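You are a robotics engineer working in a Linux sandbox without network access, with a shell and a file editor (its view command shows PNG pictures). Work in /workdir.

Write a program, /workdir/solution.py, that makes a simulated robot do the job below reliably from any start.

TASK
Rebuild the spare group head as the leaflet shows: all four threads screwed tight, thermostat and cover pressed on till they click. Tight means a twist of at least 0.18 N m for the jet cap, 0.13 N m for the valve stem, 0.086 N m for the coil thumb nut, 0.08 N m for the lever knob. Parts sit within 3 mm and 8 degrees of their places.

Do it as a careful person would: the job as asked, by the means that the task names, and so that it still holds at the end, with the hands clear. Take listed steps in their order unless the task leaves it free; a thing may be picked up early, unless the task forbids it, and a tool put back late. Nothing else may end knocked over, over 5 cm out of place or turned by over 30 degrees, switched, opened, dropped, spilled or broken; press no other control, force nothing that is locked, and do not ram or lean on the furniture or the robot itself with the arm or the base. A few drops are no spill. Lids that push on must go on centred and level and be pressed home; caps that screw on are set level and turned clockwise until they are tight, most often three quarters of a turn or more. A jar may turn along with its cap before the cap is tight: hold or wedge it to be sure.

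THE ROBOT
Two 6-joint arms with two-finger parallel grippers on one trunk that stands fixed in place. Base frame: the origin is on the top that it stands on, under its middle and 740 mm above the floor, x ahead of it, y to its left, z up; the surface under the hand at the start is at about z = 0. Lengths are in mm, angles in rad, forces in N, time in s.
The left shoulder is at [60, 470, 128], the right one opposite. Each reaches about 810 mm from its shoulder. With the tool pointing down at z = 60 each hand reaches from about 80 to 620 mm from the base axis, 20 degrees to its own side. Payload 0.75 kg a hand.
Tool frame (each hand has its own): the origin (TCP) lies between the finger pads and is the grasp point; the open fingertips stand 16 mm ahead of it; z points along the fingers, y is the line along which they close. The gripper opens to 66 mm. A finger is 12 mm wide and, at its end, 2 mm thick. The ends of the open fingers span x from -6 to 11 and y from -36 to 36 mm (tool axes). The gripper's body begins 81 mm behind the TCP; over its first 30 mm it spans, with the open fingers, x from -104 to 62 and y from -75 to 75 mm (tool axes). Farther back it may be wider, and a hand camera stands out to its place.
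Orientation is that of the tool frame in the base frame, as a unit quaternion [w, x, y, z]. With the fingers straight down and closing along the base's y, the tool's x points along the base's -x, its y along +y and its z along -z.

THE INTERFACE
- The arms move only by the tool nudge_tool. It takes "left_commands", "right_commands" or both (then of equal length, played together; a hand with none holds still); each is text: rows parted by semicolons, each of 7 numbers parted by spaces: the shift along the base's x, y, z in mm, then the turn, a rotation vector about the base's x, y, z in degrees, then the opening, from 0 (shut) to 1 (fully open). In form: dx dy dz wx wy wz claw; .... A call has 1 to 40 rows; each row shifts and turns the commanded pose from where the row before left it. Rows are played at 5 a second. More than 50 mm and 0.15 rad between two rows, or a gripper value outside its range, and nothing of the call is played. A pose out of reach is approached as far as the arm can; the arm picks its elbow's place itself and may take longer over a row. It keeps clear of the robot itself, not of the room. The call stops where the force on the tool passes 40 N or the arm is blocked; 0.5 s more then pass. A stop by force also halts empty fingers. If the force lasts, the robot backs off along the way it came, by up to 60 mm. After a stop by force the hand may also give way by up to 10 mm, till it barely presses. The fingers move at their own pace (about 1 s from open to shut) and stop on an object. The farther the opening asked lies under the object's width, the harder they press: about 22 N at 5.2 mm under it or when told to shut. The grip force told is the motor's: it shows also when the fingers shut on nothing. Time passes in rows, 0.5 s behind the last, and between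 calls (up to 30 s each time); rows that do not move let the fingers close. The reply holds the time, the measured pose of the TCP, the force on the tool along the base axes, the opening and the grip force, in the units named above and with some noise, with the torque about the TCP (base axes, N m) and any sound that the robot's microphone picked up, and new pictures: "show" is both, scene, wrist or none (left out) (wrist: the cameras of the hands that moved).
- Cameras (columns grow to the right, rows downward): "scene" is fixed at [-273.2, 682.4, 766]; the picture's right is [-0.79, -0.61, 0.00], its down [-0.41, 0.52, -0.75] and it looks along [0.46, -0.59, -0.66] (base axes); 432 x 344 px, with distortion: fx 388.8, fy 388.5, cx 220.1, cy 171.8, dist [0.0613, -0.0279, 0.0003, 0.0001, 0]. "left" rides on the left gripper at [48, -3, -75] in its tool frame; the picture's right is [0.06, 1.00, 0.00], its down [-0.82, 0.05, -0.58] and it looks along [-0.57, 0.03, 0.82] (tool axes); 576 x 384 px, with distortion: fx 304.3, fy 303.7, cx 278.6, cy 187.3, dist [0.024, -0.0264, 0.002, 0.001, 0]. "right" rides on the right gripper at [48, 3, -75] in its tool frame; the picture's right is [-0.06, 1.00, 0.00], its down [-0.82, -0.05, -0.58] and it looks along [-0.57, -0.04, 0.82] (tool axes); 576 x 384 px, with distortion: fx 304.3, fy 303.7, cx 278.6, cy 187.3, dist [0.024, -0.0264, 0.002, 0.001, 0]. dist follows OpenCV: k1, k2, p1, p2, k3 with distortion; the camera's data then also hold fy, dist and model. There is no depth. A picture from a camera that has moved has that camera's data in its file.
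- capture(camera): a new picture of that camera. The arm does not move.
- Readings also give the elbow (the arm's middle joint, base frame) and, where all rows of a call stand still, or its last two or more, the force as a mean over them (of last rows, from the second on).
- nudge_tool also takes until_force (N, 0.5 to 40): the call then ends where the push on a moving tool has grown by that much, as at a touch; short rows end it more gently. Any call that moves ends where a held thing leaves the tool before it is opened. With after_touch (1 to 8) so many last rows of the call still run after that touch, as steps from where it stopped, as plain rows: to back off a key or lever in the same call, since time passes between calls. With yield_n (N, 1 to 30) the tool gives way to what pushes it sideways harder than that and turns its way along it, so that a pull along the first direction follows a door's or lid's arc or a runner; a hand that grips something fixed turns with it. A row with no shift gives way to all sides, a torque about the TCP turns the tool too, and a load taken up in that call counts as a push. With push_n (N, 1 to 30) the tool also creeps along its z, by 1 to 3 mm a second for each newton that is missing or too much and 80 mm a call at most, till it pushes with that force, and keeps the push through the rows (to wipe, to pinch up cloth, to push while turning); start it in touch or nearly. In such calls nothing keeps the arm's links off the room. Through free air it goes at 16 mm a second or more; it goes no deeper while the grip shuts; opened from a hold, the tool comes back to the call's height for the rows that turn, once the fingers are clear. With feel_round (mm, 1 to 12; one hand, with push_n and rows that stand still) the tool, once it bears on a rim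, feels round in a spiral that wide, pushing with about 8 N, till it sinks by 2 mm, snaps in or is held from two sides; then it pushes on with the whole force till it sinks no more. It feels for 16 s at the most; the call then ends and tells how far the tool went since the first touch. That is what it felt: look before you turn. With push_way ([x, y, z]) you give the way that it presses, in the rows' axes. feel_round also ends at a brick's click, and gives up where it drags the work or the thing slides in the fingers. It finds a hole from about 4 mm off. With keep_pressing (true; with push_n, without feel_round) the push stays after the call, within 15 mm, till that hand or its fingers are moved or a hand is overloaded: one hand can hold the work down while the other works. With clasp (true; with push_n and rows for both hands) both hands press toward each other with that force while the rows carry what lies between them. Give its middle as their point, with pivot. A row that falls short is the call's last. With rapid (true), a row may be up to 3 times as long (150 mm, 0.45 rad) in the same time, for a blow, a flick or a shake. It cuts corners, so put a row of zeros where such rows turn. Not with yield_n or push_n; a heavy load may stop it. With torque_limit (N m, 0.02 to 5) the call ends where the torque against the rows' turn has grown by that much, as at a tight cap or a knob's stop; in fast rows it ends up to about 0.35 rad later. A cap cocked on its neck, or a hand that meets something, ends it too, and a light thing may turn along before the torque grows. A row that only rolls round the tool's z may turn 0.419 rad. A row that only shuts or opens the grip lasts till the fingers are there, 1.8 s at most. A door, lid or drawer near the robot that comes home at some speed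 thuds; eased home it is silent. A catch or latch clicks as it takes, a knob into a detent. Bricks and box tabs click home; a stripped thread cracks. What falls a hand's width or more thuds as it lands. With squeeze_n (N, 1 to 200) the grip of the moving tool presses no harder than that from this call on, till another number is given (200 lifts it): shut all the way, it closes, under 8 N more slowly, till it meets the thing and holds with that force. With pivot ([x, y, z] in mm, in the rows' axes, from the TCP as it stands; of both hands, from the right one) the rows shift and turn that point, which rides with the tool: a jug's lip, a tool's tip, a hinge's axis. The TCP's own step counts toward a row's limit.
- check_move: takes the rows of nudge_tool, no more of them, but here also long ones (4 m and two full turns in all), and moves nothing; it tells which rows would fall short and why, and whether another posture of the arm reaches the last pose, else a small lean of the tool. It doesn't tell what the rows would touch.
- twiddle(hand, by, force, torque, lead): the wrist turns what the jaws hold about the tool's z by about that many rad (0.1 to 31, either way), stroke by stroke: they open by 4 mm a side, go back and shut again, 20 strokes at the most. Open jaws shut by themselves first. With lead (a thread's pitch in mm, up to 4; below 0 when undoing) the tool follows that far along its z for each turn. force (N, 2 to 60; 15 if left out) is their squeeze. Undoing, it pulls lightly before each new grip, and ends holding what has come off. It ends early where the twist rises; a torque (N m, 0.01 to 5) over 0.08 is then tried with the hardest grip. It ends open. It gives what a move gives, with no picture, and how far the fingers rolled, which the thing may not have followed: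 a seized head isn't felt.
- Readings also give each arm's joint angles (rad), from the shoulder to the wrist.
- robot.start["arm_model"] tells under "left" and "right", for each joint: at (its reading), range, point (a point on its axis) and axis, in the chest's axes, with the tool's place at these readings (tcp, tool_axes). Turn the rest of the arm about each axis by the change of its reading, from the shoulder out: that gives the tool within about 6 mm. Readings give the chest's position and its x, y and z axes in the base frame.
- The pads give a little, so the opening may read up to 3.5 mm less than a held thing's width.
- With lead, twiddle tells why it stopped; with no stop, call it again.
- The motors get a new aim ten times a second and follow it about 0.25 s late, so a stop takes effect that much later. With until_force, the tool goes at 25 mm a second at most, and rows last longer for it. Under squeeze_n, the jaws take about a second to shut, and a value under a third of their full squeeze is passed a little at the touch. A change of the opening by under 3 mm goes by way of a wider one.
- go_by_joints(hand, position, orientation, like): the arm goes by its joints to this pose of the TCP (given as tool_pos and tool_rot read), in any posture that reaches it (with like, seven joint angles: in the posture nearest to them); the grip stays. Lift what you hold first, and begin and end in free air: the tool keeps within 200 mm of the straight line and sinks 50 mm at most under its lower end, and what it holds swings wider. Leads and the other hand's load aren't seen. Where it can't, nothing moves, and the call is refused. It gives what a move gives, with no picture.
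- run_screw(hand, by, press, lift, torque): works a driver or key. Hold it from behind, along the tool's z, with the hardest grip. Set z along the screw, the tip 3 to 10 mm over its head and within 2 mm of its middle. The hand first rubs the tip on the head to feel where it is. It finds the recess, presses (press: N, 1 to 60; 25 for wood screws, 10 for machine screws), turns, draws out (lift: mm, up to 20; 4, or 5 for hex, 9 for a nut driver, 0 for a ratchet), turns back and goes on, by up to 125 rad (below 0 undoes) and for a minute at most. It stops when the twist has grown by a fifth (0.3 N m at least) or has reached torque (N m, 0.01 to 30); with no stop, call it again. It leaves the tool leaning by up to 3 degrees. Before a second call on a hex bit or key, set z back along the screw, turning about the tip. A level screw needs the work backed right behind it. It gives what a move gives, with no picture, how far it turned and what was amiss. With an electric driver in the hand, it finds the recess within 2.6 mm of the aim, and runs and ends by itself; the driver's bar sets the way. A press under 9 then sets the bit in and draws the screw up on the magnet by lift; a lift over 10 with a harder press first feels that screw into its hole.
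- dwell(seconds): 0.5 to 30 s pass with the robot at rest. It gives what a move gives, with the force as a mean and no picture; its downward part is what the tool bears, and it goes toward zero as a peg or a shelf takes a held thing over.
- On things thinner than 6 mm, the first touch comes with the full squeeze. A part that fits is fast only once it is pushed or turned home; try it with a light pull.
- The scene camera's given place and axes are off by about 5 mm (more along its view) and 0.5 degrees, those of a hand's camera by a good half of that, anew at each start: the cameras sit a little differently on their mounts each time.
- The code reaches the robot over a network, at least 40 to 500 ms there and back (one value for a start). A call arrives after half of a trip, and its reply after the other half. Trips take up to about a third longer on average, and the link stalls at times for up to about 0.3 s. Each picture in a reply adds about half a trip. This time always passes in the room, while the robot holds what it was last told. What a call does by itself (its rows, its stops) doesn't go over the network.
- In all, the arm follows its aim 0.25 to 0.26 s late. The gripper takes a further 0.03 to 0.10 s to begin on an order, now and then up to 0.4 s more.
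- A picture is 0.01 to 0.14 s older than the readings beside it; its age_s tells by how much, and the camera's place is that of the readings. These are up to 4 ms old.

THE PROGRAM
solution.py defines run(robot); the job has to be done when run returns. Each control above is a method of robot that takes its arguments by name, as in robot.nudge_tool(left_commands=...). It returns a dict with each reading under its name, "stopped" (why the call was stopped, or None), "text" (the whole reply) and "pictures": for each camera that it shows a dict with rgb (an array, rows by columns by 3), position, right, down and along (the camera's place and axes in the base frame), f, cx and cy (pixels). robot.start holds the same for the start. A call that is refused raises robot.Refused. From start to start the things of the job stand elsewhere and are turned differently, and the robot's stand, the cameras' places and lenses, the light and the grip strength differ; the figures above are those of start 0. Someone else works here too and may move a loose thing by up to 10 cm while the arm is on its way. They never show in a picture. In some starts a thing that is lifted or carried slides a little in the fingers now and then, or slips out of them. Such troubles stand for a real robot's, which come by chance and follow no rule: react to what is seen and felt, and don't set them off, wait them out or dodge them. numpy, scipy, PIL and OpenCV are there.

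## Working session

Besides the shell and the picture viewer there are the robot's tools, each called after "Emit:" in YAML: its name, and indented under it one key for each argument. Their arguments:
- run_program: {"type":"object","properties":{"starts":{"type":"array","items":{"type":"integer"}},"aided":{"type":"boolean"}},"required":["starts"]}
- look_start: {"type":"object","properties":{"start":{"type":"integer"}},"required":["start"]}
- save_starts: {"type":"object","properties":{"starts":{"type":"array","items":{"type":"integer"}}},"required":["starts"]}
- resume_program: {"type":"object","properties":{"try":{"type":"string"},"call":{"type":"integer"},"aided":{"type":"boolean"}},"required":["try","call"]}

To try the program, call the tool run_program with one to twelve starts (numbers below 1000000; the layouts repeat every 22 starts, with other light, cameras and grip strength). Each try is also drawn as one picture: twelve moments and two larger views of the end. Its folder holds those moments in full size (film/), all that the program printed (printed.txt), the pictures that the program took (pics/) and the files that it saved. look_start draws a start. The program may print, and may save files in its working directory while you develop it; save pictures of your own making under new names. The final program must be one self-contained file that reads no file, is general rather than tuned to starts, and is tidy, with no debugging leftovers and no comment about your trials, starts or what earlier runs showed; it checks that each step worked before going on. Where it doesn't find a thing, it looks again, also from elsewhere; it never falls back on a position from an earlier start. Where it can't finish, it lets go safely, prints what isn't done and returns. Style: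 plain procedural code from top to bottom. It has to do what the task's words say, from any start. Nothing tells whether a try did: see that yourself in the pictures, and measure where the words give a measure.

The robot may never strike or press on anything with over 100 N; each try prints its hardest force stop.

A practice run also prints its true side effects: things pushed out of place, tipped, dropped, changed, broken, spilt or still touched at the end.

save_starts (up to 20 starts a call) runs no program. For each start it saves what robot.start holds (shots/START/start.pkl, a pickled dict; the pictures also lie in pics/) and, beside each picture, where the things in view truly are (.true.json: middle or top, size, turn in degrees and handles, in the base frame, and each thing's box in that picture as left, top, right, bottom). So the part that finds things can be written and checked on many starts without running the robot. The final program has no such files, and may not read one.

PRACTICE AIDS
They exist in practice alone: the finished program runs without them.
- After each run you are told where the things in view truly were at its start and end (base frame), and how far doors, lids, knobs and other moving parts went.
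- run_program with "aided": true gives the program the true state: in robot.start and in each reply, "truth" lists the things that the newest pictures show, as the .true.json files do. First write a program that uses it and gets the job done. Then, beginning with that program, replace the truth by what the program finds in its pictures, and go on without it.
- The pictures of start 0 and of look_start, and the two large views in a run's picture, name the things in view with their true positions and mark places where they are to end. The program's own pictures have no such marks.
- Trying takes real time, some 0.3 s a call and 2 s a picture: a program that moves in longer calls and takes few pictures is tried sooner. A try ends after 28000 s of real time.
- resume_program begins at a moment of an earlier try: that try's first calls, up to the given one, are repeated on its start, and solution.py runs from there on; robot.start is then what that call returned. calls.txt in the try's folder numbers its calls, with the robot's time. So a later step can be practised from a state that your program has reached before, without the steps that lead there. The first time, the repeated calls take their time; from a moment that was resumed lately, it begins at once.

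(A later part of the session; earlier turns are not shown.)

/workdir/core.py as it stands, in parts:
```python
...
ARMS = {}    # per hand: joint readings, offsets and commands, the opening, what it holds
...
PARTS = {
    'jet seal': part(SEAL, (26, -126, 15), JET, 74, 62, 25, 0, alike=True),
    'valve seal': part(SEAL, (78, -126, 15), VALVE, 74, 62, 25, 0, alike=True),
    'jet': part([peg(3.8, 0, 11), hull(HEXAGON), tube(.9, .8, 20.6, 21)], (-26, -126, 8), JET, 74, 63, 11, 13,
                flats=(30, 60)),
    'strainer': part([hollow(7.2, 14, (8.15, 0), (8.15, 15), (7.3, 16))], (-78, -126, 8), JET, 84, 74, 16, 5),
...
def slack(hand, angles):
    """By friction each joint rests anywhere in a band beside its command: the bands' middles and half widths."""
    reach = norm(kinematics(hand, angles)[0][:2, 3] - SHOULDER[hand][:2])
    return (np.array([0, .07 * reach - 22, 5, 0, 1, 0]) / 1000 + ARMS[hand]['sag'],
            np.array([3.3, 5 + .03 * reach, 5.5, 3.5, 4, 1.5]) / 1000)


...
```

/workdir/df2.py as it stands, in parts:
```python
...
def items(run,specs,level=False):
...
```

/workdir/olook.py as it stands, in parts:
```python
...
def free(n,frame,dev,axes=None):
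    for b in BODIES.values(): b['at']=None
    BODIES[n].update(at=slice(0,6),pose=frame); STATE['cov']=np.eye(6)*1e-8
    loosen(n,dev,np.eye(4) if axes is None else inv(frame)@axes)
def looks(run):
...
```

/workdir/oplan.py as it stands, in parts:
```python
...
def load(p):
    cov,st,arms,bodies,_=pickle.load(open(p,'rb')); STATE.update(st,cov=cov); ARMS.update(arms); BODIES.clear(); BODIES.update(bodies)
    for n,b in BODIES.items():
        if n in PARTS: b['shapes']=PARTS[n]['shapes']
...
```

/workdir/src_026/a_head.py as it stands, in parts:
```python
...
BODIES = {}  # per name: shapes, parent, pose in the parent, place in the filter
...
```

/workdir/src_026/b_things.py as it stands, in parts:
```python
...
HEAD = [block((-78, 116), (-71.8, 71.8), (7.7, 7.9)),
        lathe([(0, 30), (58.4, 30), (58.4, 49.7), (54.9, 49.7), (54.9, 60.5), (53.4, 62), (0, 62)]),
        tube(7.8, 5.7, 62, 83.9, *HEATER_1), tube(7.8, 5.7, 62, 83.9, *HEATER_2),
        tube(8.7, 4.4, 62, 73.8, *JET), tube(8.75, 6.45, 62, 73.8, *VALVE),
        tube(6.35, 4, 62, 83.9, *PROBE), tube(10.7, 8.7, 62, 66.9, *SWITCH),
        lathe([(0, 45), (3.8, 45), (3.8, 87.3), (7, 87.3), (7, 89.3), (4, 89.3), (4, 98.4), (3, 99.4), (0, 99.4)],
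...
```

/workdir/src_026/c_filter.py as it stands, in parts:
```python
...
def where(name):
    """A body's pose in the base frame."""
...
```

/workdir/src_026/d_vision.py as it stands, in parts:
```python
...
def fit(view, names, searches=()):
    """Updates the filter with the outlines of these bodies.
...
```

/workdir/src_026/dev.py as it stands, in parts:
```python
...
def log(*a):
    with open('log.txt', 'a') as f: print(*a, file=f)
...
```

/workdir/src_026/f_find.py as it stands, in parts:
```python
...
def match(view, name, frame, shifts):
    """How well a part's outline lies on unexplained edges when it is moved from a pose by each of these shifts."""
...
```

View /workdir/runs/026_start73/film.png

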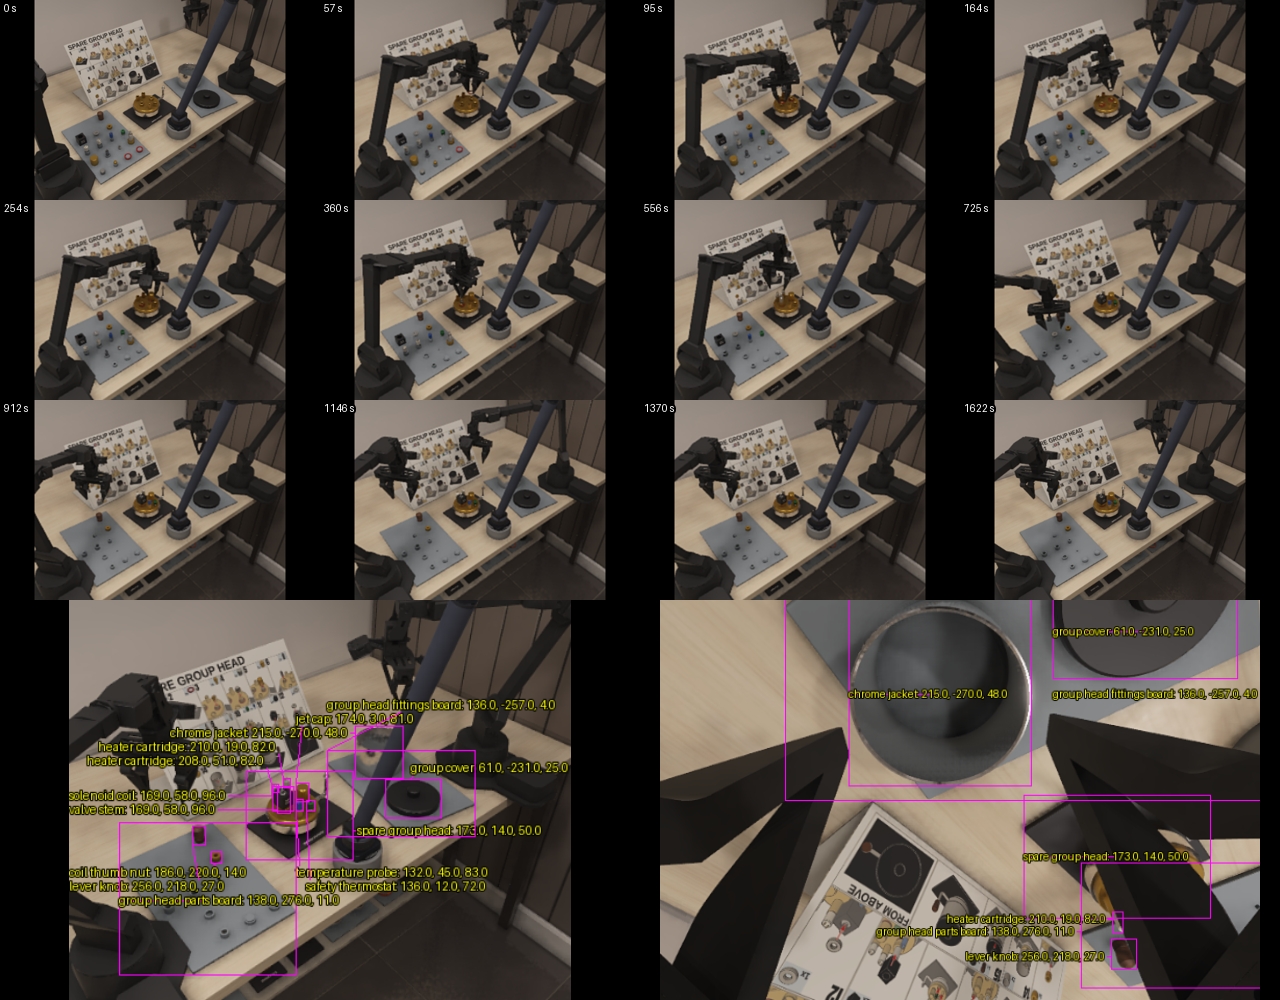

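```bash
cd /workdir; cat att.py; OPENBLAS_NUM_THREADS=1 python3 att.py 022 026 | cut -c1-220; cat > wash.py <<'E'
import glob,re,sys,numpy as np
name=sys.argv[1]
for d in sorted(glob.glob('runs/018*')+glob.glob('runs/02[2-9]*')):
    L=open(d+'/log.txt').read().split('\n'); on=False; out=[]
    for l in L:
        if l.startswith('== '):
            on=bool(re.match(r'== insert \w+ '+name+'  call',l)); first=True
        if not on: continue
        m=re.match(r'    truth [a-z ]+\[(.*?)\] tilt (\d+) .* est \[(.*?)\]',l)
        if m: t=np.array(m.group(1).split(),float); e=np.array(m.group(3).split(),float); last='d(%.1f,%.1f,%.1f)/%s'%(*(t-e),m.group(2))
        m=re.match(r' LOOK.* head (\S+)/.*'+name.replace(' ','_')+r' (\S+)/',l)
        if m: q=m.groups()
        m=re.match(r'  \d+ \w LO .* at \[(.*?)\]',l)
        if m and len(out)<3: p=np.array(m.group(1).split(),float); out.append('%s q%s,%s LO(%.1f,%.1f,%.0f)'%(last,*q,*p))
    if out: print(d[5:].replace('_start','s'),' | '.join(out))
E
python3 wash.py washer
```

```text
import glob,re,collections,sys,numpy as np
S=collections.defaultdict(list)
for d in sorted(sum((glob.glob('runs/%s*'%a) for a in sys.argv[1:]),[])):
    cur=None
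    for l in open(d+'/log.txt'):
        m=re.match(r'== (\w+) \w+ ([a-z ]+?)  call',l)
        if m: cur=m.group(2) if m.group(1)=='insert' else None; cur and S[cur].append(0)
        if cur and ' LO ' in l: S[cur][-1]+=1
for n,v in S.items(): print('%-14s'%n,''.join(map(str,sorted(v))))
jet seal       1111111111111111111122223
valve seal     111111111111111111112223
jet            111111111111111111111112
strainer       111111111111111111111122
jet cap        011111111111111111111111
plunger        000011111111111111111111111
spring         11111111111111111111112
valve stem     11111111111111111111111
first heater   11111111111111111111223
second heater  000000001111111111111111111112
thermostat     111111111111111222223344
probe          1111111111111111111123
coil           001111111111111111111122
washer         011111111111111111223388
thumb nut      0111111111111111111125
jacket         111111111111111111111
lever knob     0111111111111111111113
cover          0111111111111111111111
018s0 d(0.4,0.5,0.3)/1 q0.77,0.76 LO(-1.1,0.8,125) | d(0.5,0.3,-0.3)/1 q0.70,0.71 LO(-0.0,0.9,123)
018s1 d(0.7,-0.1,-0.7)/1 q0.73,0.71 LO(0.7,-1.2,125) | d(1.4,0.5,0.1)/4 q0.69,0.66 LO(0.7,-0.1,124) | d(1.0,-0.1,-0.6)/4 q0.71,0.68 LO(-0.9,-0.7,121)
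018s10 d(0.5,0.3,0.3)/1 q0.64,0.66 LO(0.6,0.9,124) | d(1.1,0.2,-0.2)/1 q0.64,0.66 LO(1.1,-0.1,125) | d(0.9,0.1,-1.0)/1 q0.65,0.69 LO(-0.8,-0.2,121)
018s11 d(2.1,-0.1,-0.8)/1 q0.64,0.57 LO(0.1,-0.0,120)
018s2 d(0.1,-0.2,0.2)/1 q0.68,0.56 LO(-0.7,-0.0,123)
018s3 d(2.0,0.0,-0.4)/1 q0.64,0.57 LO(-0.2,1.8,126) | d(1.0,0.0,0.3)/4 q0.65,0.60 LO(-0.2,0.6,124) | d(1.7,0.5,0.3)/3 q0.74,0.69 LO(0.2,-0.7,124)
018s4 d(1.0,0.3,-0.3)/0 q0.67,0.70 LO(1.2,-0.2,124) | d(0.7,0.3,-0.3)/1 q0.69,0.71 LO(-0.2,0.8,125)
018s5 d(0.8,1.4,-0.9)/1 q0.67,0.70 LO(-0.7,-0.8,122)
018s6 d(1.5,0.3,-0.5)/1 q0.61,0.54 LO(-0.2,0.1,125)
018s7 d(1.1,0.1,0.1)/1 q0.62,0.68 LO(-1.1,-0.6,120)
018s9 d(0.8,-0.4,-0.3)/1 q0.76,0.63 LO(-0.3,0.3,121)
022s10 d(1.0,0.3,0.2)/1 q0.66,0.64 LO(1.6,-0.5,125) | d(0.9,-0.1,-0.5)/1 q0.66,0.65 LO(0.2,0.8,124) | d(1.3,0.2,-0.2)/2 q0.64,0.69 LO(-0.0,-1.1,124)
022s12 d(1.2,0.2,0.1)/1 q0.62,0.58 LO(-0.4,-0.7,122)
022s13 d(1.8,0.5,-0.3)/1 q0.63,0.67 LO(-0.3,-0.6,119)
022s14 d(1.2,-0.2,0.1)/1 q0.61,0.59 LO(-0.2,0.1,121)
022s15 d(1.6,-0.7,-0.3)/1 q0.67,0.74 LO(-0.8,-0.2,120)
022s16 d(0.7,-0.5,-0.6)/1 q0.66,0.64 LO(-0.3,-0.8,119)
022s17 d(0.6,0.7,-0.6)/1 q0.68,0.68 LO(1.1,0.7,124)
022s18 d(1.5,0.5,-0.8)/1 q0.59,0.63 LO(-0.1,-0.3,122)
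022s19 d(0.4,0.6,-0.2)/1 q0.66,0.68 LO(-0.6,-1.1,125)
022s4 d(1.8,-0.3,-0.6)/1 q0.65,0.70 LO(0.5,-0.4,125) | d(1.0,0.3,-0.7)/1 q0.64,0.70 LO(-1.1,-0.6,121)
023s45 d(0.9,-0.2,-0.4)/2 q0.65,0.73 LO(0.2,-0.9,122) | d(1.4,0.1,-1.6)/2 q0.68,0.70 LO(-0.9,0.8,119) | d(1.2,-0.2,-0.5)/1 q0.67,0.73 LO(0.1,1.1,121)
023s51 d(0.9,0.8,-1.6)/2 q0.68,0.88 LO(0.2,-0.5,121)
024s57 d(0.9,1.2,-0.8)/0 q0.68,0.67 LO(0.2,0.3,120)
024s63 d(0.8,1.1,-0.5)/1 q0.68,0.63 LO(0.3,0.3,125)
024s69 d(1.2,-0.0,-0.4)/178 q0.71,0.75 LO(0.2,0.8,123) | d(2.2,-0.3,-0.7)/179 q0.65,0.75 LO(1.8,1.0,122) | d(2.2,0.7,-0.7)/1 q0.65,0.70 LO(-0.3,0.6,123)
026s70 d(1.3,-0.1,0.2)/0 q0.66,0.71 LO(0.1,0.5,125) | d(1.4,-0.5,-0.6)/0 q0.65,0.71 LO(0.7,-0.3,125) | d(2.0,0.2,-1.1)/0 q0.64,0.69 LO(-0.8,0.3,120)
026s71 d(0.6,0.1,-0.4)/1 q0.64,0.67 LO(-0.3,-0.9,121)
026s72 d(2.0,-0.2,-1.1)/0 q0.76,0.74 LO(1.3,-0.8,125) | d(2.4,-0.5,-1.1)/4 q0.70,0.79 LO(1.2,-0.9,125) | d(3.8,-0.9,-0.5)/1 q0.71,0.81 LO(2.7,-0.3,127)
026s74 d(1.0,0.7,0.0)/1 q0.71,0.69 LO(0.6,-0.3,124)
026s75 d(1.4,-0.5,-0.4)/0 q0.67,0.71 LO(-0.3,0.8,125) | d(1.2,0.3,-0.9)/0 q0.68,0.72 LO(-0.3,-0.3,120)
026s76 d(1.3,-0.2,-0.1)/1 q0.66,0.61 LO(0.0,-0.2,124)
026s77 d(1.9,-0.5,-0.0)/1 q0.67,0.62 LO(0.5,-0.4,125) | d(1.9,0.2,-0.8)/1 q0.69,0.67 LO(-0.1,-0.1,122) | d(2.3,-0.1,-0.4)/1 q0.72,0.75 LO(1.1,1.4,126)
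026s78 d(1.0,0.8,-0.2)/1 q0.66,0.60 LO(-0.8,0.2,120)
026s79 d(1.5,1.1,-0.4)/1 q0.67,0.67 LO(0.8,-0.1,124)
026s80 d(1.0,-1.0,0.6)/1 q0.64,0.63 LO(-0.0,0.5,119)
026s81 d(1.5,0.1,-0.5)/1 q0.72,0.74 LO(-0.1,-0.3,120)
```

```bash
cd /workdir; cat > bias2.py <<'E'
import glob,re,sys,numpy as np,collections
S=collections.defaultdict(list); OK=collections.defaultdict(list); NO=collections.defaultdict(list); SE=collections.defaultdict(list)
import core
for d in sorted(glob.glob('runs/018*')+glob.glob('runs/02[2-9]*')):
    L=open(d+'/log.txt').read().split('\n'); name=None; last=None; aim=None
    for l in L:
        if l.startswith('== '):
            m=re.match(r'== (insert|release) \w+ ([a-z ]+?)  call',l); name=m and m.group(2); kind=m and m.group(1); last=None
        if not name: continue
        m=re.match(r'    truth [a-z ]+\[(.*?)\] tilt (\d+) .* est \[(.*?)\]',l)
        if m:
            t=np.array(m.group(1).split(),float); e=np.array(m.group(3).split(),float); last=t-e
            if kind=='release' and np.linalg.norm(last)<5: SE[name].append(t[:2]-core.PARTS[name]['socket'])
        m=re.match(r'  \d+ \w LO .* at \[(.*?)\]',l)
        if m and last is not None and np.linalg.norm(last)<6:
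            p=np.array(m.group(1).split(),float); S[name].append(last); (OK if p[2]<core.PARTS[name]['mouth']-2.5 else NO)[name].append(p[:2])
np.set_printoptions(precision=2,suppress=True)
for n in core.PARTS:
    f=lambda v:'%s+-%s n%d'%(np.mean(v,0),np.std(v,0),len(v)) if len(v) else '-'
    print('%-13s d%s seated%s\n      ok%s no%s'%(n,f(S[n]),f(SE[n]),f(OK[n]),f(NO[n])))
E
OPENBLAS_NUM_THREADS=1 python3 bias2.py
```

```text
jet seal      d[ 0.57 -0.09  0.51]+-[0.43 0.35 0.37] n50 seated[0.7  0.12]+-[0.68 0.45] n38
      ok[-0.19 -0.1 ]+-[0.53 0.46] n18 no[ 0.3  -0.06]+-[1.15 0.98] n32
valve seal    d[ 0.47 -0.19  0.91]+-[0.41 0.51 0.5 ] n45 seated[ 1.03 -0.13]+-[0.66 0.59] n38
      ok[-0.04  0.15]+-[0.45 0.58] n20 no[ 0.05 -0.19]+-[0.95 0.87] n25
jet           d[ 0.25 -0.04  0.65]+-[0.34 0.53 0.56] n42 seated[0.81 0.01]+-[0.5  0.43] n41
      ok[ 0.04 -0.17]+-[0.53 0.34] n11 no[ 0.11 -0.16]+-[0.7  0.65] n31
strainer      d[ 0.6  -0.04  0.52]+-[0.52 0.37 0.83] n63 seated[ 1.23 -0.05]+-[0.63 0.62] n41
      ok[-0.42  0.05]+-[0.66 0.77] n24 no[ 0.09 -0.02]+-[0.91 0.94] n39
jet cap       d[ 1.12  0.05 -0.78]+-[0.57 0.45 1.17] n44 seated[0.77 0.04]+-[0.28 0.31] n37
      ok[-0.27 -0.11]+-[1.16 1.05] n34 no[-0.12  1.65]+-[0.82 1.73] n10
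plunger       d[ 0.2  -0.08  0.87]+-[0.37 0.48 0.54] n40 seated[ 0.76 -0.1 ]+-[0.47 0.58] n39
      ok[-0.08  0.11]+-[0.44 0.42] n16 no[0.3  0.07]+-[0.71 0.71] n24
spring        d[0.2 0.  1.1]+-[0.61 0.5  1.1 ] n48 seated[0.69 0.01]+-[0.48 0.54] n42
      ok[-0.13  0.07]+-[0.81 0.9 ] n40 no[-0.53  0.26]+-[0.97 0.76] n8
valve stem    d[ 0.67 -0.24  0.35]+-[0.46 0.43 0.4 ] n41 seated[ 0.78 -0.08]+-[0.42 0.51] n40
      ok[-0.19 -0.34]+-[0.66 1.04] n41 no-
first heater  d[0.76 0.21 0.58]+-[0.65 0.56 0.45] n43 seated[1.21 0.2 ]+-[0.46 0.52] n39
      ok[-0.07  0.03]+-[0.85 0.51] n14 no[0.22 0.04]+-[0.8  0.81] n29
second heater d[0.94 0.07 0.66]+-[0.5  0.45 0.35] n34 seated[1.05 0.15]+-[0.47 0.47] n33
      ok[-0.1  -0.06]+-[0.63 0.42] n18 no[0.19 0.16]+-[0.82 0.71] n16
thermostat    d[ 0.48 -0.02  0.  ]+-[0.53 0.62 0.72] n76 seated[1.94 0.89]+-[0.48 0.32] n46
      ok[0.86 0.45]+-[0.56 0.59] n21 no[0.48 0.25]+-[0.82 0.69] n55
probe         d[ 0.44 -0.31  0.94]+-[0.58 0.4  0.48] n43 seated[ 0.87 -0.01]+-[0.5  0.45] n38
      ok[-0.01  0.07]+-[0.57 0.43] n24 no[ 0.44 -0.29]+-[0.85 0.87] n19
coil          d[ 0.81 -0.07  0.54]+-[0.53 0.53 0.41] n44 seated[ 0.68 -0.09]+-[0.35 0.57] n36
      ok[-0.27  0.02]+-[0.53 0.48] n28 no[ 0.63 -0.02]+-[0.79 0.76] n16
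washer        d[ 1.57  0.06 -0.47]+-[0.96 0.55 0.54] n73 seated[ 1.   -0.02]+-[0.59 0.61] n35
      ok[-0.29 -0.15]+-[0.54 0.67] n35 no[0.52 0.13]+-[0.73 0.82] n38
thumb nut     d[ 1.01 -0.13  0.44]+-[0.41 0.37 0.35] n9 seated[0.56 0.05]+-[0.34 0.54] n9
      ok[-0.08  0.11]+-[0.43 0.29] n9 no-
jacket        d[ 1.55  0.12 -0.52]+-[0.86 0.53 1.01] n34 seated[-0.01 -0.04]+-[0.82 0.68] n34
      ok[ 0.21 -0.22]+-[0.91 0.57] n32 no[-0.49 -0.73]+-[0.19 0.02] n2
lever knob    d[ 0.96  0.56 -1.48]+-[0.21 0.44 0.7 ] n6 seated[0.39 0.44]+-[0.56 0.5 ] n4
      ok[0.05 0.01]+-[0. 0.] n1 no[ 1.28 -0.02]+-[1.32 1.21] n5
cover         d[ 0.4   0.54 -0.95]+-[0.28 0.4  0.28] n7 seated[-0.12 -0.15]+-[0.14 0.24] n7
      ok[-0.4  -0.49]+-[0.41 0.55] n5 no[-1.07 -0.21]+-[0.44 0.02] n2
```

```bash
cd /workdir; awk '/== insert left washer/{f=1} f{print} /does not go home/{if(f)exit}' runs/026_start72/log.txt | grep "^ LOOK\|shows" | cut -c1-200 | head -24; cat crops.py; cat olook.py
```

```text
 LOOK 68 call 328 head 0.68/463 washer 0.65/94 [ 1.43 -0.04 15.9 ] [ 0.4  -0.01]
    shows 0.26 (0.31)
 LOOK 69 call 329 head 0.76/470 washer 0.74/94 [ 1.48 -0.05 15.8 ] [0.42 0.03]
    shows 0.30 (0.32)
 LOOK 70 call 336 head 0.66/456 valve_stem 0.48/21 washer 0.33/97 [ 1.38 -0.04 15.93] [0.61 0.05]
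    shows -0.04 LOOSE 0.42 [ 0.34  0.8   0.67 15.32 -6.37 -0.43]
 LOOK 71 call 338 head 0.70/336 valve_stem 0.45/36 washer 0.79/94 [ 2.38  0.02 15.16] [-17.02  -1.1 ]
    shows 0.42 (0.43)
 LOOK 72 call 345 head 0.70/328 valve_stem 0.41/28 washer 0.19/87 [ 2.41  0.01 15.07] [-17.05  -1.18]
    shows -0.19 LOOSE 0.04 [  0.51   1.05   0.8   21.32 -10.56  -0.83]
 LOOK 73 call 347 head 0.71/124 washer 0.81/77 [ 3.13  0.12 14.46] [-37.83  -3.81]
    shows 0.28 (0.29)
 LOOK 74 call 357 head 0.72/152 washer 0.40/76 [ 3.25  0.11 14.26] [-38.59  -3.74]
    shows 0.01 (0.15)
 LOOK 75 call 359 head 0.71/120 washer 0.33/78 [ 3.34  0.06 14.1 ] [-38.84  -3.67]
    shows -0.03 (0.09)
 LOOK 76 call 362 head 0.74/167 washer 0.24/77 [ 3.31  0.06 14.18] [-38.92  -3.6 ]
    shows -0.15 (0.00)
 LOOK 77 call 364 head 0.70/116 washer 0.38/76 [ 3.3   0.09 14.23] [-38.98  -3.61]
    shows -0.09 (-0.06)
 LOOK 78 call 372 head 0.69/192 washer 0.28/65 [ 3.39  0.07 14.06] [-39.09  -3.5 ]
    shows -0.12 LOOSE 0.07 [ 0.22  0.57  1.09  7.63 -1.77 -0.38]
 LOOK 79 call 374 head 0.54/118 washer 0.77/79 [ 3.02  0.02 13.  ] [-44.48  -2.29]
    shows 0.19 (0.18)
# crops.py RUN:look:name ... -> v/a.png : crop round a part in logged looks (plain and with model)
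import sys,pickle,osr; from osr import *
def one(run,k,n,r=40,S=300):
    f='runs/%s/look%03d.pkl'%(run,k); D=pickle.load(open(f,'rb')); h=D['view']['hand']
    V=setup(dict(files=[f],absent=set(),name=n,hand=h,centre=np.zeros(3))); BODIES[n].update(shapes=PARTS[n]['shapes']); ARMS[h]['opening']=D['opening']
    return np.hstack([tile(V[0],n,r,d,S) for d in (0,1)])
if __name__=='__main__':
    T=[one(a.split(':')[0],int(a.split(':')[1]),[n for n in PARTS if n.endswith(a.split(':')[2])][0],int(a.split(':')[3]) if a.count(':')>2 else 40) for a in sys.argv[1:]]
    T+=[0*T[0]]*(len(T)%2); cv2.imwrite('v/a.png',np.vstack([np.hstack(T[i:i+2]) for i in range(0,len(T),2)]))
# offline harness on look pickles: every body is a root with a fixed pose
import pickle,glob,re,sys,numpy as np,core
from core import *
np.set_printoptions(suppress=True,precision=2,linewidth=200)
def _where(n): return np.eye(4) if n is None else BODIES[n]['pose']
def _dep(n):
    r=np.zeros((6,len(STATE['cov'])))
    if n is not None and BODIES[n]['at'] is not None: r[:,BODIES[n]['at']]=adjoint(_where(n))
    return r
def _correct(ch):
    for b in BODIES.values():
        if b['at'] is not None: b['pose']=b['pose']@pose(*ch[b['at']].reshape(2,3))
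core.where=_where; core.dependence=_dep; core.correct=_correct; where=_where
def load(f):
    D=pickle.load(open(f,'rb')); BODIES.clear(); ARMS.clear(); STATE.update(cov=np.zeros((6,6)),random=np.random.default_rng(0))
    for n,p in D['poses'].items(): BODIES[n]=dict(pose=p,parent=D['parents'][n],at=None,shapes=PARTS[n]['shapes'] if n in PARTS else dict(head=HEAD,mat=MAT).get(n,[]))
    h=D['view']['hand']
    for s in HANDS: ARMS[s]=dict(opening=D['opening'] if s==h else 66,offsets=0)
    return D,make_view(h,D['view'])
def free(n,frame,dev,axes=None):
    for b in BODIES.values(): b['at']=None
    BODIES[n].update(at=slice(0,6),pose=frame); STATE['cov']=np.eye(6)*1e-8
    loosen(n,dev,np.eye(4) if axes is None else inv(frame)@axes)
def looks(run):
    for d in sorted(glob.glob('runs/%s_start*'%run)):
        step=None
        for l in open(d+'/log.txt'):
            m=re.match(r'== (\w+) (?:left |right )?([a-z ]+?)  call',l)
            if m: step=m.groups(); k=0
            m=re.match(r' LOOK (\d+)',l)
            if m and step: yield d,step,k,d+'/look%03d.pkl'%int(m.group(1)); k+=1
```

```bash
cd /workdir; OPENBLAS_NUM_THREADS=1 python3 crops.py 026_start72:69:washer:60 026_start72:70:washer:60 026_start72:71:washer:60 026_start72:73:washer:60 026_start72:75:washer:60 026_start72:79:washer:60
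```

```text
(no output)
```

View /workdir/v/a.png

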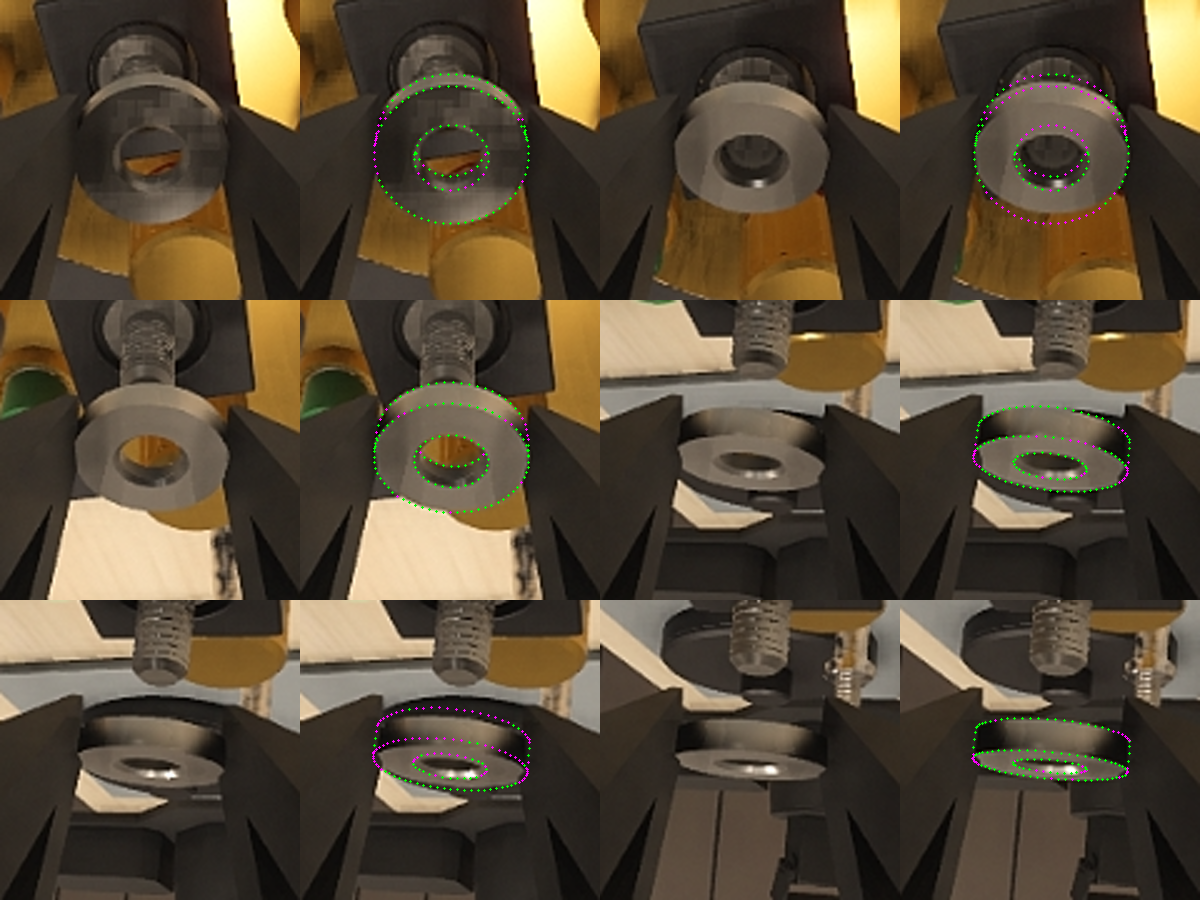

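```bash
cd /workdir; for r in 72 77 70 75 79; do echo "--- $r"; awk '/== insert left washer/{f=1} f{print} /== release|does not go/{if(f)exit}' runs/026_start$r/log.txt | grep " LU \| LO \| PR " | sed 's/\[\[.*//; s/\.[0-9]\{8,\}//' | cut -c1-130 | head -7; done
```

```text
--- 72
  333 l LU  t625 -> True at [ -0.38  -0.06 129.74] tilt [-0.    0.02] ++-+0+ w20.2 F[-0.8, 3.5, -0.3]
  334 l LO 8 t627 -> True at [  1.29  -0.81 124.92] tilt [0.43 0.15] 0+-+0- w20.5 F[0.0, 5.1, 3.6]
  335 l PR 4 t628 -> True at [  1.    -1.02 124.05] tilt [0.56 0.21] 0+++-0 w20.5 F[-0.1, 1.5, 4.0]
  342 l LU  t639 -> True at [  0.03  -0.27 132.09] tilt [-0.28  0.03] +--000 w20.4 F[0.2, -0.2, -1.2]
  343 l LO 11 t640 -> True at [  1.22  -0.92 124.88] tilt [0.59 0.29] 0+-00+ w19.3 F[-1.4, 4.0, 4.4]
  344 l PR 4 t642 -> True at [  1.09  -0.82 124.7 ] tilt [0.65 0.13] 0++-++ w19.3 F[-2.6, -1.1, 11.7]
  354 l LU  t656 -> False at [  0.36  -0.22 134.01] tilt [-0.78 -0.5 ] +0--0+ w19.3 F[1.0, -1.4, -1.6]
--- 77
  348 l LU  t751 -> True at [ -0.16  -0.1  132.01] tilt [-0.24  0.01] ++--00 w20.6 F[-0.2, 2.1, -0.4]
  349 l LO 11 t753 -> True at [  0.47  -0.37 124.77] tilt [0.84 0.24] 0+0000 w20.6 F[-0.6, 3.1, 2.6]
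  350 l PR 4 t754 -> True at [  0.29  -0.16 124.52] tilt [0.94 0.18] 0+++-0 w20.6 F[0.4, 1.1, 5.7]
  354 l LU  t762 -> True at [  0.15  -0.07 133.93] tilt [0.07 0.01] --++-- w20.6 F[1.1, -3.1, -0.4]
  355 l LO 12 t764 -> True at [ -0.06  -0.07 121.77] tilt [1.55 0.98] 0++--+ w20.6 F[-1.1, 3.8, 3.4]
  366 l LU  t779 -> False at [  0.59   0.74 132.81] tilt [-0.35 -0.12] ----0+ w19.6 F[-0.2, 1.0, -1.4]
  367 l LO 11 t781 -> True at [  1.11   1.35 126.06] tilt [0.4  0.16] 0+--++ w19.6 F[-1.5, 5.0, 6.7]
--- 70
  394 l LU  t880 -> True at [ -0.01   0.34 133.08] tilt [-0.03  0.11] -++0-- w19.4 F[-0.7, 0.7, 1.0]
  395 l LO 12 t882 -> True at [  0.14   0.52 124.63] tilt [0.73 0.53] 0+0-+- w19.4 F[0.4, 1.5, 5.3]
  396 l PR 4 t883 -> True at [  0.09   0.39 124.39] tilt [0.75 0.59] 0++--0 w19.4 F[-0.8, -2.9, 9.7]
  400 l LU  t892 -> True at [ -0.14  -0.15 134.76] tilt [-0.17  0.07] +-+0-- w19.4 F[0.9, -4.3, 0.8]
  401 l LO 13 t894 -> True at [  0.74  -0.31 125.27] tilt [0.77 0.23] +++000 w19.4 F[-0.4, 3.1, 7.0]
  402 l PR 4 t895 -> True at [  0.35  -0.18 125.09] tilt [0.91 0.18] 0++--0 w19.4 F[-1.2, 3.9, 7.4]
  411 l LU  t909 -> True at [ -0.27  -0.14 132.49] tilt [-0.21 -0.1 ] --+00- w19.4 F[1.2, -5.2, -0.2]
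--- 75
  549 l LU  t1890 -> True at [  0.05  -0.04 130.54] tilt [-0.02 -0.3 ] -++0+- w20.6 F[-0.7, 1.3, 0.3]
  550 l LO 9 t1892 -> True at [ -0.3    0.85 125.06] tilt [ 0.84 -0.35] 0++0+0 w20.6 F[-1.2, -0.2, 6.0]
  551 l PR 4 t1893 -> True at [ -0.47   0.61 124.78] tilt [ 0.9  -0.32] 0++--0 w20.6 F[-1.8, -1.1, 4.5]
  556 l LU  t1902 -> True at [ -0.28   0.29 133.96] tilt [-0.19 -0.07] +-+00- w20.6 F[0.1, -2.5, -0.1]
  557 l LO 12 t1905 -> True at [ -0.35  -0.28 119.77] tilt [ 1.59 -0.55] +++00- w20.6 F[-0.2, 1.2, 0.1]
--- 79
  335 l LU  t665 -> True at [  0.07   0.39 127.88] tilt [0.45 0.32] +0-00+ w20.3 F[-0.5, 3.4, -0.9]
  336 l LO 6 t666 -> True at [  0.81  -0.14 124.07] tilt [0.83 0.41] 0+-00+ w20.3 F[-0.5, 6.6, 3.6]
  337 l PR 4 t667 -> True at [ -0.28  -0.09 119.58] tilt [1.48 0.31] 0++0-0 w20.6 F[0.1, -1.0, 0.6]
```

```bash
cd /workdir; awk '/== insert left jet seal/{f=1} f{print} /== find/{if(f)exit}' runs/026_start75/log.txt | sed 's/\[\[.*//; s/\.[0-9]\{8,\}//' | cut -c1-150 | head -30; echo; awk '/does not go home/{f=1} f{print} /fingers missed/{n++; if(n==2)exit}' runs/026_start72/log.txt | grep -v "refine\|LOOK\| TR " | sed 's/\[\[.*//; s/\.[0-9]\{8,\}//' | cut -c1-150 | head -50
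```

```text
== insert left jet seal  call 16  t 55
  17 l TR t60 z94.0 err  2.25  1.15  1.19 rot -0.4  0.1 -0.1 lead ++000+ w24.8 F[-0.2, -1.1, 0.7]
 LOOK 12 call 17 head 0.57/454 jet_seal 0.64/154 [ 0.92  0.03 16.39] [ 1.37 -0.11]
    truth red seal [29.31  2.61 99.  ] tilt 1 yaw -63.0 [96.0, 101.0] est [29.18  2.47 98.08] {}
    shows 0.30 (0.33)
  18 l st t63 z81.0 err  1.78  1.33  0.78 rot -0.1  0.2  0.6 lead 0+-00+ w24.8 F[-1.0, 3.5, -0.5]
 LOOK 13 call 18 head 0.55/456 jet_seal 0.62/151 [ 0.85  0.03 16.47] [ 2.22 -0.21]
    truth red seal [29.31  2.61 84.  ] tilt 2 yaw -62.0 [82.0, 87.0] est [29.02  2.16 83.56] {}
    shows 0.26 (0.30)
  24 l LU  t71 -> False at [ 2.19 -0.9  82.62] tilt [-0.87 -0.13] ++00-0 w24.8 F[-0.5, 3.9, -0.1]
  25 l LO 13 t73 -> True at [ 2.72 -1.17 72.45] tilt [-0.   -0.34] ++00-- w24.8 F[0.4, 3.6, 5.7]
  26 l PR 4 t75 -> True at [ 2.71 -1.05 72.  ] tilt [-0.07 -0.53] 0++0-- w24.8 F[0.1, -3.5, 14.6]
  27 l st t76 z60.5 err  0.79 -2.58  3.92 rot -0.4 -0.0 -0.0 lead -+++-0 w24.2 F[0.9, -2.0, 11.7]
== release left jet seal  call 28  t 78
  29 fingers 32.0 -> 31.8 F0.0
  30 l st t80 z82.7 err -0.40  1.75 -2.37 rot  0.5  0.1 -0.1 lead 0--+00 w31.8 F[0.3, 0.1, -2.4]
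  31 fingers 60.0 -> 60.0 F0.0
 LOOK 14 call 31 head 0.57/523 jet_seal 0.31/117
    truth red seal [31.07 -0.54 71.  ] tilt 37 yaw -57.0 [61.0, 82.0] est [29.66 -0.27 63.96] {}
    shows -0.02 (-0.01)
## Trouble: the jet seal does not show in its place  call 31 t82
== let_go jet seal  call 31  t 82
  33 fingers 60.0 -> 60.0 F0.1
  34 l st t87 z123.1 err -0.74  1.55 -0.84 rot  0.3  0.1 -0.2 lead 0--0++ w60.0 F[-0.7, 0.2, -2.4]
== find jet seal  call 35  t 88

## Trouble: the washer does not go home  call 409 t736
== let_go washer  call 409  t 736
  411 l st t739 z165.9 err -1.87  1.76 -0.06 rot  0.1  0.1 -0.0 lead 0---+0 w19.3 F[-1.2, -1.2, -1.5]
== set_down left washer  call 411  t 739
  413 l st t743 z29.9 err -0.56  1.09 -2.49 rot  0.2  0.7 -1.0 lead ++++0- w19.3 F[0.2, 0.1, 2.5]
  414 l st t744 z29.9 err -0.90 -0.59 -0.45 rot  0.1  0.3 -1.2 lead 0-++0+ w19.3 F[2.0, -0.2, -2.2]
  415 l st t745 z29.9 err  0.18 -0.02 -0.40 rot  0.0  0.3 -0.8 lead --+00- w19.3 F[1.9, -0.9, -1.9]
  416 l st t747 z13.9 err  4.09 -2.47  5.58 rot -0.8 -0.1  0.4 lead 0++0-- w19.3 F[-2.9, 5.1, 21.6]
  418 fingers 31.0 -> 31.2 F0.1
  419 l st t750 z44.2 err -0.78  0.33 -0.73 rot  0.2 -0.0  1.2 lead 0-00++ w31.2 F[-0.6, -0.1, -2.1]
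== find washer  call 420  t 751
    truth thick washer [-209.64   44.16   15.  ] tilt 33 yaw -108.0 [6.0, 24.0] est [-216.35   41.38   21.59] {}
    truth thick washer [-209.64   44.16   15.  ] tilt 33 yaw -108.0 [6.0, 24.0] est [-216.39   41.37   21.59] {}
    truth thick washer [-209.64   44.16   15.  ] tilt 33 yaw -108.0 [6.0, 24.0] est [-216.42   41.27   21.6 ] {}
  SR left washer [193.89 271.05   8.  ] far -> 0.11 at [194.59 264.7    8.71] tilt 6 axis [ 0.1  -0.03  0.99] t767 cpu 162 [('thick washer', [197.0, 2
    truth thick washer [-209.64   44.16   15.  ] tilt 33 yaw -108.0 [6.0, 24.0] est [-210.33   42.87   10.45] {}
    truth thick washer [-209.64   44.16   15.  ] tilt 33 yaw -108.0 [6.0, 24.0] est [-210.42   42.87   10.34] {}
    truth thick washer [-209.64   44.16   15.  ] tilt 33 yaw -108.0 [6.0, 24.0] est [-210.48   42.91   10.23] {}
  SR left washer [194.79 264.65  10.7 ] near -> 0.35 at [196.35 265.97  14.76] tilt 32 axis [ 0.3  -0.44  0.85] t808 cpu 188 [('thick washer', [197.0,
== bring washer  call 427  t 808
  grasp turn -169 lean 0 checks 7 swing 120
== pick left washer  call 427  t 808
    shows 0.26 (0.29)
  430 l st t849 z30.3 err  0.49  0.88 -0.26 rot -0.1 -0.3  0.2 lead -++00- w31.1 F[0.0, -0.7, 0.9]
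  431 l st t850 z17.2 err  0.25 -0.67 -0.62 rot -0.1 -0.3  0.6 lead -++00- w31.1 F[0.5, -0.1, 1.3]
  432 fingers 0.0 -> 0.0 F22.6
## Trouble: the fingers missed the washer  call 432 t851
== let_go washer  call 432  t 851
  434 fingers 28.0 -> 27.9 F0.1
  435 l st t856 z55.6 err  0.04  1.13 -2.63 rot  0.4  0.3  0.0 lead 0--0+- w28.1 F[-0.5, -0.5, -1.8]
== find washer  call 436  t 856
    truth thick washer [-221.03   49.38   15.  ] tilt 30 yaw -83.0 [8.0, 21.0] est [-210.79   44.56   15.91] {}
    truth thick washer [-221.03   49.38   15.  ] tilt 30 yaw -83.0 [8.0, 21.0] est [-210.85   44.51   16.01] {}
    truth thick washer [-221.03   49.38   15.  ] tilt 30 yaw -83.0 [8.0, 21.0] est [-210.85   44.5    16.07] {}
  SR left washer [197.08 265.2    8.  ] far -> 0.29 at [203.34 277.44  12.73] tilt 15 axis [0.27 0.01 0.96] t872 cpu 211 [('thick washer', [203.0, 278
    truth thick washer [-221.03   49.38   15.  ] tilt 30 yaw -83.0 [8.0, 21.0] est [-223.53   50.36   14.46] {}
    truth thick washer [-221.03   49.38   15.  ] tilt 30 yaw -83.0 [8.0, 21.0] est [-223.57   50.35   14.46] {}
    truth thick washer [-221.03   49.38   15.  ] tilt 30 yaw -83.0 [8.0, 21.0] est [-223.58   50.36   14.49] {}
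  SR left washer [203.87 277.45  14.65] near -> 0.46 at [201.69 276.64  12.56] tilt 29 axis [0.49 0.06 0.87] t912 cpu 236 [('thick washer', [203.0, 27
== bring washer  call 443  t 912
  grasp turn 46 lean 12 checks 7 swing -0
== pick left washer  call 443  t 912
    shows 0.31 (0.32)
  445 l st t944 z28.1 err  0.39 -0.34 -0.00 rot  0.1  0.2 -0.1 lead +++0-- w30.9 F[0.4, 0.3, 1.7]
  446 l st t945 z16.0 err -0.23  0.19  0.13 rot  0.2  0.2 -0.6 lead +++0-- w30.9 F[0.2, -0.5, 2.1]
  447 fingers 0.0 -> 0.1 F22.5
## Trouble: the fingers missed the washer  call 447 t946
```

```bash
cd /workdir; cat > lu.py <<'E'
import pickle,sys,numpy as np,core
from core import *
np.set_printoptions(precision=1,suppress=True,linewidth=200)
def calls(d):
    with open(d+'/calls.pkl','rb') as f:
        while 1:
            try: yield pickle.load(f)
            except EOFError: return
C=list(calls('runs/'+sys.argv[1])); lo,hi=map(int,sys.argv[2:4]); h='left'
for (n,c,k,r,a),(n2,c2,k2,r2,a2) in zip(C[lo-1:hi],C[lo:hi+1]):
    ARMS.update(a2); m,w=slack(h,a[h]['angles'])
    print(n,'moved',1000*(a[h]['angles']-prev)[:3] if n>lo else '','cmd+mid-ang',1000*(a2[h]['command']+m-a[h]['angles'])[:3],'half',1000*w[:3],'sag',1000*a2[h]['sag'][:3]); prev=a[h]['angles']
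E
python3 lu.py 026_start75 17 25; grep -c "LU.*False" runs/026*/log.txt | tr '\n' ' '; grep -h "LU.*False" runs/026*/log.txt | sed 's/\[\[.*//' | cut -c1-90 | head -40
```

```text
17 moved  cmd+mid-ang [ 2.9 22.7  2.4] half [ 3.3 19.6  5.5] sag [ 1.2 13.5  2.5]
18 moved [-8.4 31.2 -3.2] cmd+mid-ang [-1.1 21.1 -6.9] half [ 3.3 19.6  5.5] sag [-2.1 11.2  4.7]
19 moved [ 4.9  1.6 -2.3] cmd+mid-ang [ 3.  19.7 -6.9] half [ 3.3 19.7  5.5] sag [-1.7 11.2  6.8]
20 moved [-1.8  0.3 -1.4] cmd+mid-ang [-2.8 19.4 -5.6] half [ 3.3 19.7  5.5] sag [-2.4 11.2  7. ]
21 moved [ 2.9  0.7 -2.1] cmd+mid-ang [ 2.5 18.7 -3.6] half [ 3.3 19.7  5.5] sag [-1.1 11.2  7. ]
22 moved [-1.   1.3  0.4] cmd+mid-ang [-3.6 17.4  4.9] half [ 3.3 19.7  5.5] sag [-0.7 11.2  4.6]
23 moved [-0.6  4.2 -0.4] cmd+mid-ang [-3.1 13.1  5.1] half [ 3.3 19.6  5.5] sag [-0.7 11.2  1.9]
24 moved [  0.4   0.3 -12.1] cmd+mid-ang [ 2.5 13.  -3. ] half [ 3.3 19.7  5.5] sag [-0.7 11.2 -1.8]
25 moved [ 0.3 22.6 -3.4] cmd+mid-ang [ 2.2 25.   0.4] half [ 3.3 19.7  5.5] sag [-0.7 11.2 -1.8]
runs/026_start70/log.txt:5 runs/026_start71/log.txt:4 runs/026_start72/log.txt:5 runs/026_start73/log.txt:1 runs/026_start74/log.txt:13 runs/026_start75/log.txt:7 runs/026_start76/log.txt:2 runs/026_start77/log.txt:6 runs/026_start78/log.txt:6 runs/026_start79/log.txt:6 runs/026_start80/log.txt:9 runs/026_start81/log.txt:5   43 l LU  t109 -> False at [ 0.29 -0.7  77.2 ] tilt [0.18 0.02] ++-00- w24.3 F[-0.9, 1.8,
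  120 l LU  t342 -> False at [ 0.47 -1.09 95.54] tilt [ 0.05 -0.05] -++0-- w25.5 F[-0.7, -
  204 l LU  t496 -> False at [ 0.72 -0.48 98.24] tilt [-0.06  0.1 ] ++-00+ w9.4 F[0.2, 1.2
  340 l LU  t763 -> False at [ 0.29 -0.82 76.61] tilt [-0.15  0.12] +----+ w14.3 F[-0.5, -
  379 l LU  t844 -> False at [  0.7   -0.07 116.63] tilt [ 0.02 -0.13] -++0-+ w28.9 F[0.5,
  75 l LU  t163 -> False at [-0.6  -0.01 86.25] tilt [0.29 0.01] -+000- w14.8 F[0.3, -1.8,
  202 l LU  t379 -> False at [  0.42  -0.5  107.88] tilt [-0.26  0.12] +++-0+ w25.7 F[0.8,
  277 l LU  t515 -> False at [ 0.56 -1.02 87.67] tilt [-0.01 -0.39] -++00- w12.4 F[-1.5, -
  306 l LU  t567 -> False at [ 0.32  0.75 75.22] tilt [-0.29  0.05] --+-0- w14.2 F[0.2, -3
  51 l LU  t117 -> False at [ 1.1  -0.03 79.89] tilt [ 0.13 -0.02] -+++0- w10.6 F[-0.2, -1
  70 l LU  t153 -> False at [ 0.14  0.46 88.94] tilt [0.03 0.27] -+-+0+ w15.3 F[-0.5, 4.6,
  354 l LU  t656 -> False at [  0.36  -0.22 134.01] tilt [-0.78 -0.5 ] +0--0+ w19.3 F[1.0,
  381 l LU  t697 -> False at [  0.62  -0.32 127.68] tilt [0.32 0.06] ++-00+ w19.3 F[-1.4, 
  404 l LU  t728 -> False at [  0.65   0.3  132.34] tilt [0.23 0.09] -+++0- w19.3 F[-0.1, 
  337 l LU  t706 -> False at [ -0.73   0.38 114.22] tilt [0.25 0.32] -+-00+ w29.4 F[-0.8, 
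  24 l LU  t62 -> False at [-0.71  0.16 76.11] tilt [-0.47 -0.11] -+0++- w24.8 F[0.5, -0.6
  44 l LU  t97 -> False at [ 1.49 -0.2  80.64] tilt [-0.5  -0.25] ++-000 w24.4 F[0.0, 2.5,
  86 l LU  t176 -> False at [ 0.57  1.12 89.25] tilt [-0.41  0.01] ++-00- w15.2 F[-0.9, 3.
  106 l LU  t215 -> False at [ 0.23  2.05 97.43] tilt [-0.13  0.16] ++00-+ w25.6 F[-0.3, 4
  197 l LU  t358 -> False at [  1.01  -1.23 100.76] tilt [0.05 0.05] ++-00+ w9.0 F[-0.7, 4
  216 l LU  t393 -> False at [  0.22   0.89 107.15] tilt [-0.09 -0.48] -+-+0- w25.7 F[-0.6
  285 l LU  t505 -> False at [ 0.01  0.61 93.04] tilt [-0.6  -0.18] --+00+ w12.4 F[0.0, -2
  323 l LU  t582 -> False at [ 0.18 -0.29 71.44] tilt [ 0.61 -0.42] ++000- w14.3 F[-0.8, 1
  334 l LU  t596 -> False at [ 1.36 -0.44 78.02] tilt [-0.52 -0.  ] +-++0- w14.3 F[0.0, -3
  385 l LU  t690 -> False at [ -0.45  -1.19 115.36] tilt [-0.34 -0.28] +0000- w29.3 F[0.5,
  511 r LU  t903 -> False at [-0.27 -0.77 62.12] tilt [-0.43  0.11] ++00+- w2.0 F[0.0, 1.9
  539 l LU  t953 -> False at [  1.24  -0.46 102.76] tilt [0.29 0.42] ++-00- w24.1 F[-1.1, 
  626 r LU  t1096 -> False at [  0.11  -0.54 129.34] tilt [-1.06  0.52] ++000+ w29.0 F[0.1
  24 l LU  t71 -> False at [ 2.19 -0.9  82.62] tilt [-0.87 -0.13] ++00-0 w24.8 F[-0.5, 3.9
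  339 l LU  t1367 -> False at [ 0.56  0.55 78.85] tilt [ 0.1  -0.22] -+--0+ w10.2 F[-2.2, 
  376 l LU  t1446 -> False at [  0.56   0.3  104.48] tilt [ 0.4  -0.24] +++0-+ w26.3 F[1.0
  468 l LU  t1637 -> False at [ 1.37 -1.21 72.5 ] tilt [ 0.3  -0.03] ++00-+ w14.2 F[-0.6, 
  479 l LU  t1654 -> False at [ 0.38 -1.4  75.66] tilt [ 0.37 -0.25] +-+00+ w14.2 F[0.4, -
  680 l LU  t2151 -> False at [ -1.15  -0.41 106.67] tilt [0.49 0.  ] -++0-0 w24.1 F[0.6, 
  762 r LU  t2311 -> False at [ -0.95  -0.59 131.95] tilt [-0.64  0.7 ] +0-+-- w28.7 F[-0.
  166 l LU  t327 -> False at [ 1.25  0.32 81.35] tilt [ 0.17 -0.19] ++0+-+ w10.0 F[-0.1, 2
  563 r LU  t1079 -> False at [ -0.79  -0.46 131.2 ] tilt [-1.21  0.38] +0-00+ w29.0 F[-1.
  41 l LU  t95 -> False at [ 0.19  0.79 78.59] tilt [-0.7  -0.43] ++0++0 w24.1 F[0.2, -0.7
  156 l LU  t300 -> False at [ 1.18  1.02 80.98] tilt [-0.26  0.02] +++00- w10.1 F[1.0, -1
  269 l LU  t506 -> False at [-0.72  1.   89.63] tilt [ 0.74 -0.1 ] -+00+0 w12.1 F[-0.4, -
```

```bash
cd /workdir; cat > osock.py <<'E'
from olook import *
import collections
R=collections.defaultdict(list); names={2:'H1',3:'H2',4:'JET',5:'VALVE',6:'PROBE',7:'SWITCH',8:'LEVER'}
cnt=0
for d,step,k,f in looks('026'):
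    if not(step[0]=='release' and step[1] in('jet seal','plunger','first heater','second heater')): continue
    D,view=load(f)
    for i,n in names.items():
        BODIES['head']['shapes']=HEAD[:i]+HEAD[i+1:]
        BODIES['x']=dict(pose=where('head'),parent=None,at=None,shapes=[HEAD[i]])
        free('x',where('head').copy(),np.array([1,1,.001,1e-5,1e-5,1e-5]))
        q,a=fit(view,['x'])['x']
        if a>25 and q>.45: R[n].append((inv(where('head'))@where('x'))[:2,3])
for n,v in R.items(): print(n,len(v),np.median(v,0),np.std(v,0))
E
OPENBLAS_NUM_THREADS=1 python3 osock.py; grep -h "truth safety" runs/026_start7[0-3]/log.txt | cut -c1-150 | awk 'NR%3==0' | head -20
```

```text
H1 49 [ 0.23 -0.01] [0.38 0.14]
H2 41 [ 0.04 -0.01] [0.32 0.22]
JET 12 [-0.19 -0.18] [0.1  0.04]
SWITCH 41 [1.02 0.85] [0.12 0.2 ]
LEVER 38 [-0.04 -0.02] [0.2  0.11]
VALVE 12 [-0.22  0.02] [0.56 0.28]
PROBE 24 [0.02 0.08] [0.05 0.05]
    truth safety thermostat [ 16.67 -37.94  76.  ] tilt 1 yaw -88.0 [66.0, 86.0] est [ 16.53 -37.53  75.86] {}
    truth safety thermostat [ 16.24 -38.23 101.  ] tilt 0 yaw -101.0 [91.0, 111.0] est [ 16.5  -38.57 100.46] {}
    truth safety thermostat [ 16.43 -39.21  84.  ] tilt 1 yaw -101.0 [74.0, 94.0] est [ 16.11 -39.22  83.7 ] {}
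    truth safety thermostat [ 17.03 -37.06  76.  ] tilt 1 yaw -101.0 [66.0, 86.0] est [ 16.87 -37.62  75.58] {}
    truth safety thermostat [ 16.73 -39.25  98.  ] tilt 0 yaw -68.0 [88.0, 108.0] est [ 15.7 -39.2  98.9] {}
    truth safety thermostat [ 17.77 -37.03  99.  ] tilt 0 yaw -86.0 [89.0, 109.0] est [ 17.13 -37.04  99.  ] {}
    truth safety thermostat [ 17.68 -38.03  87.  ] tilt 1 yaw -85.0 [76.0, 97.0] est [ 17.4  -38.52  86.16] {}
    truth safety thermostat [ 17.77 -37.03  72.  ] tilt 0 yaw -85.0 [62.0, 82.0] est [ 17.03 -37.21  71.92] {}
```

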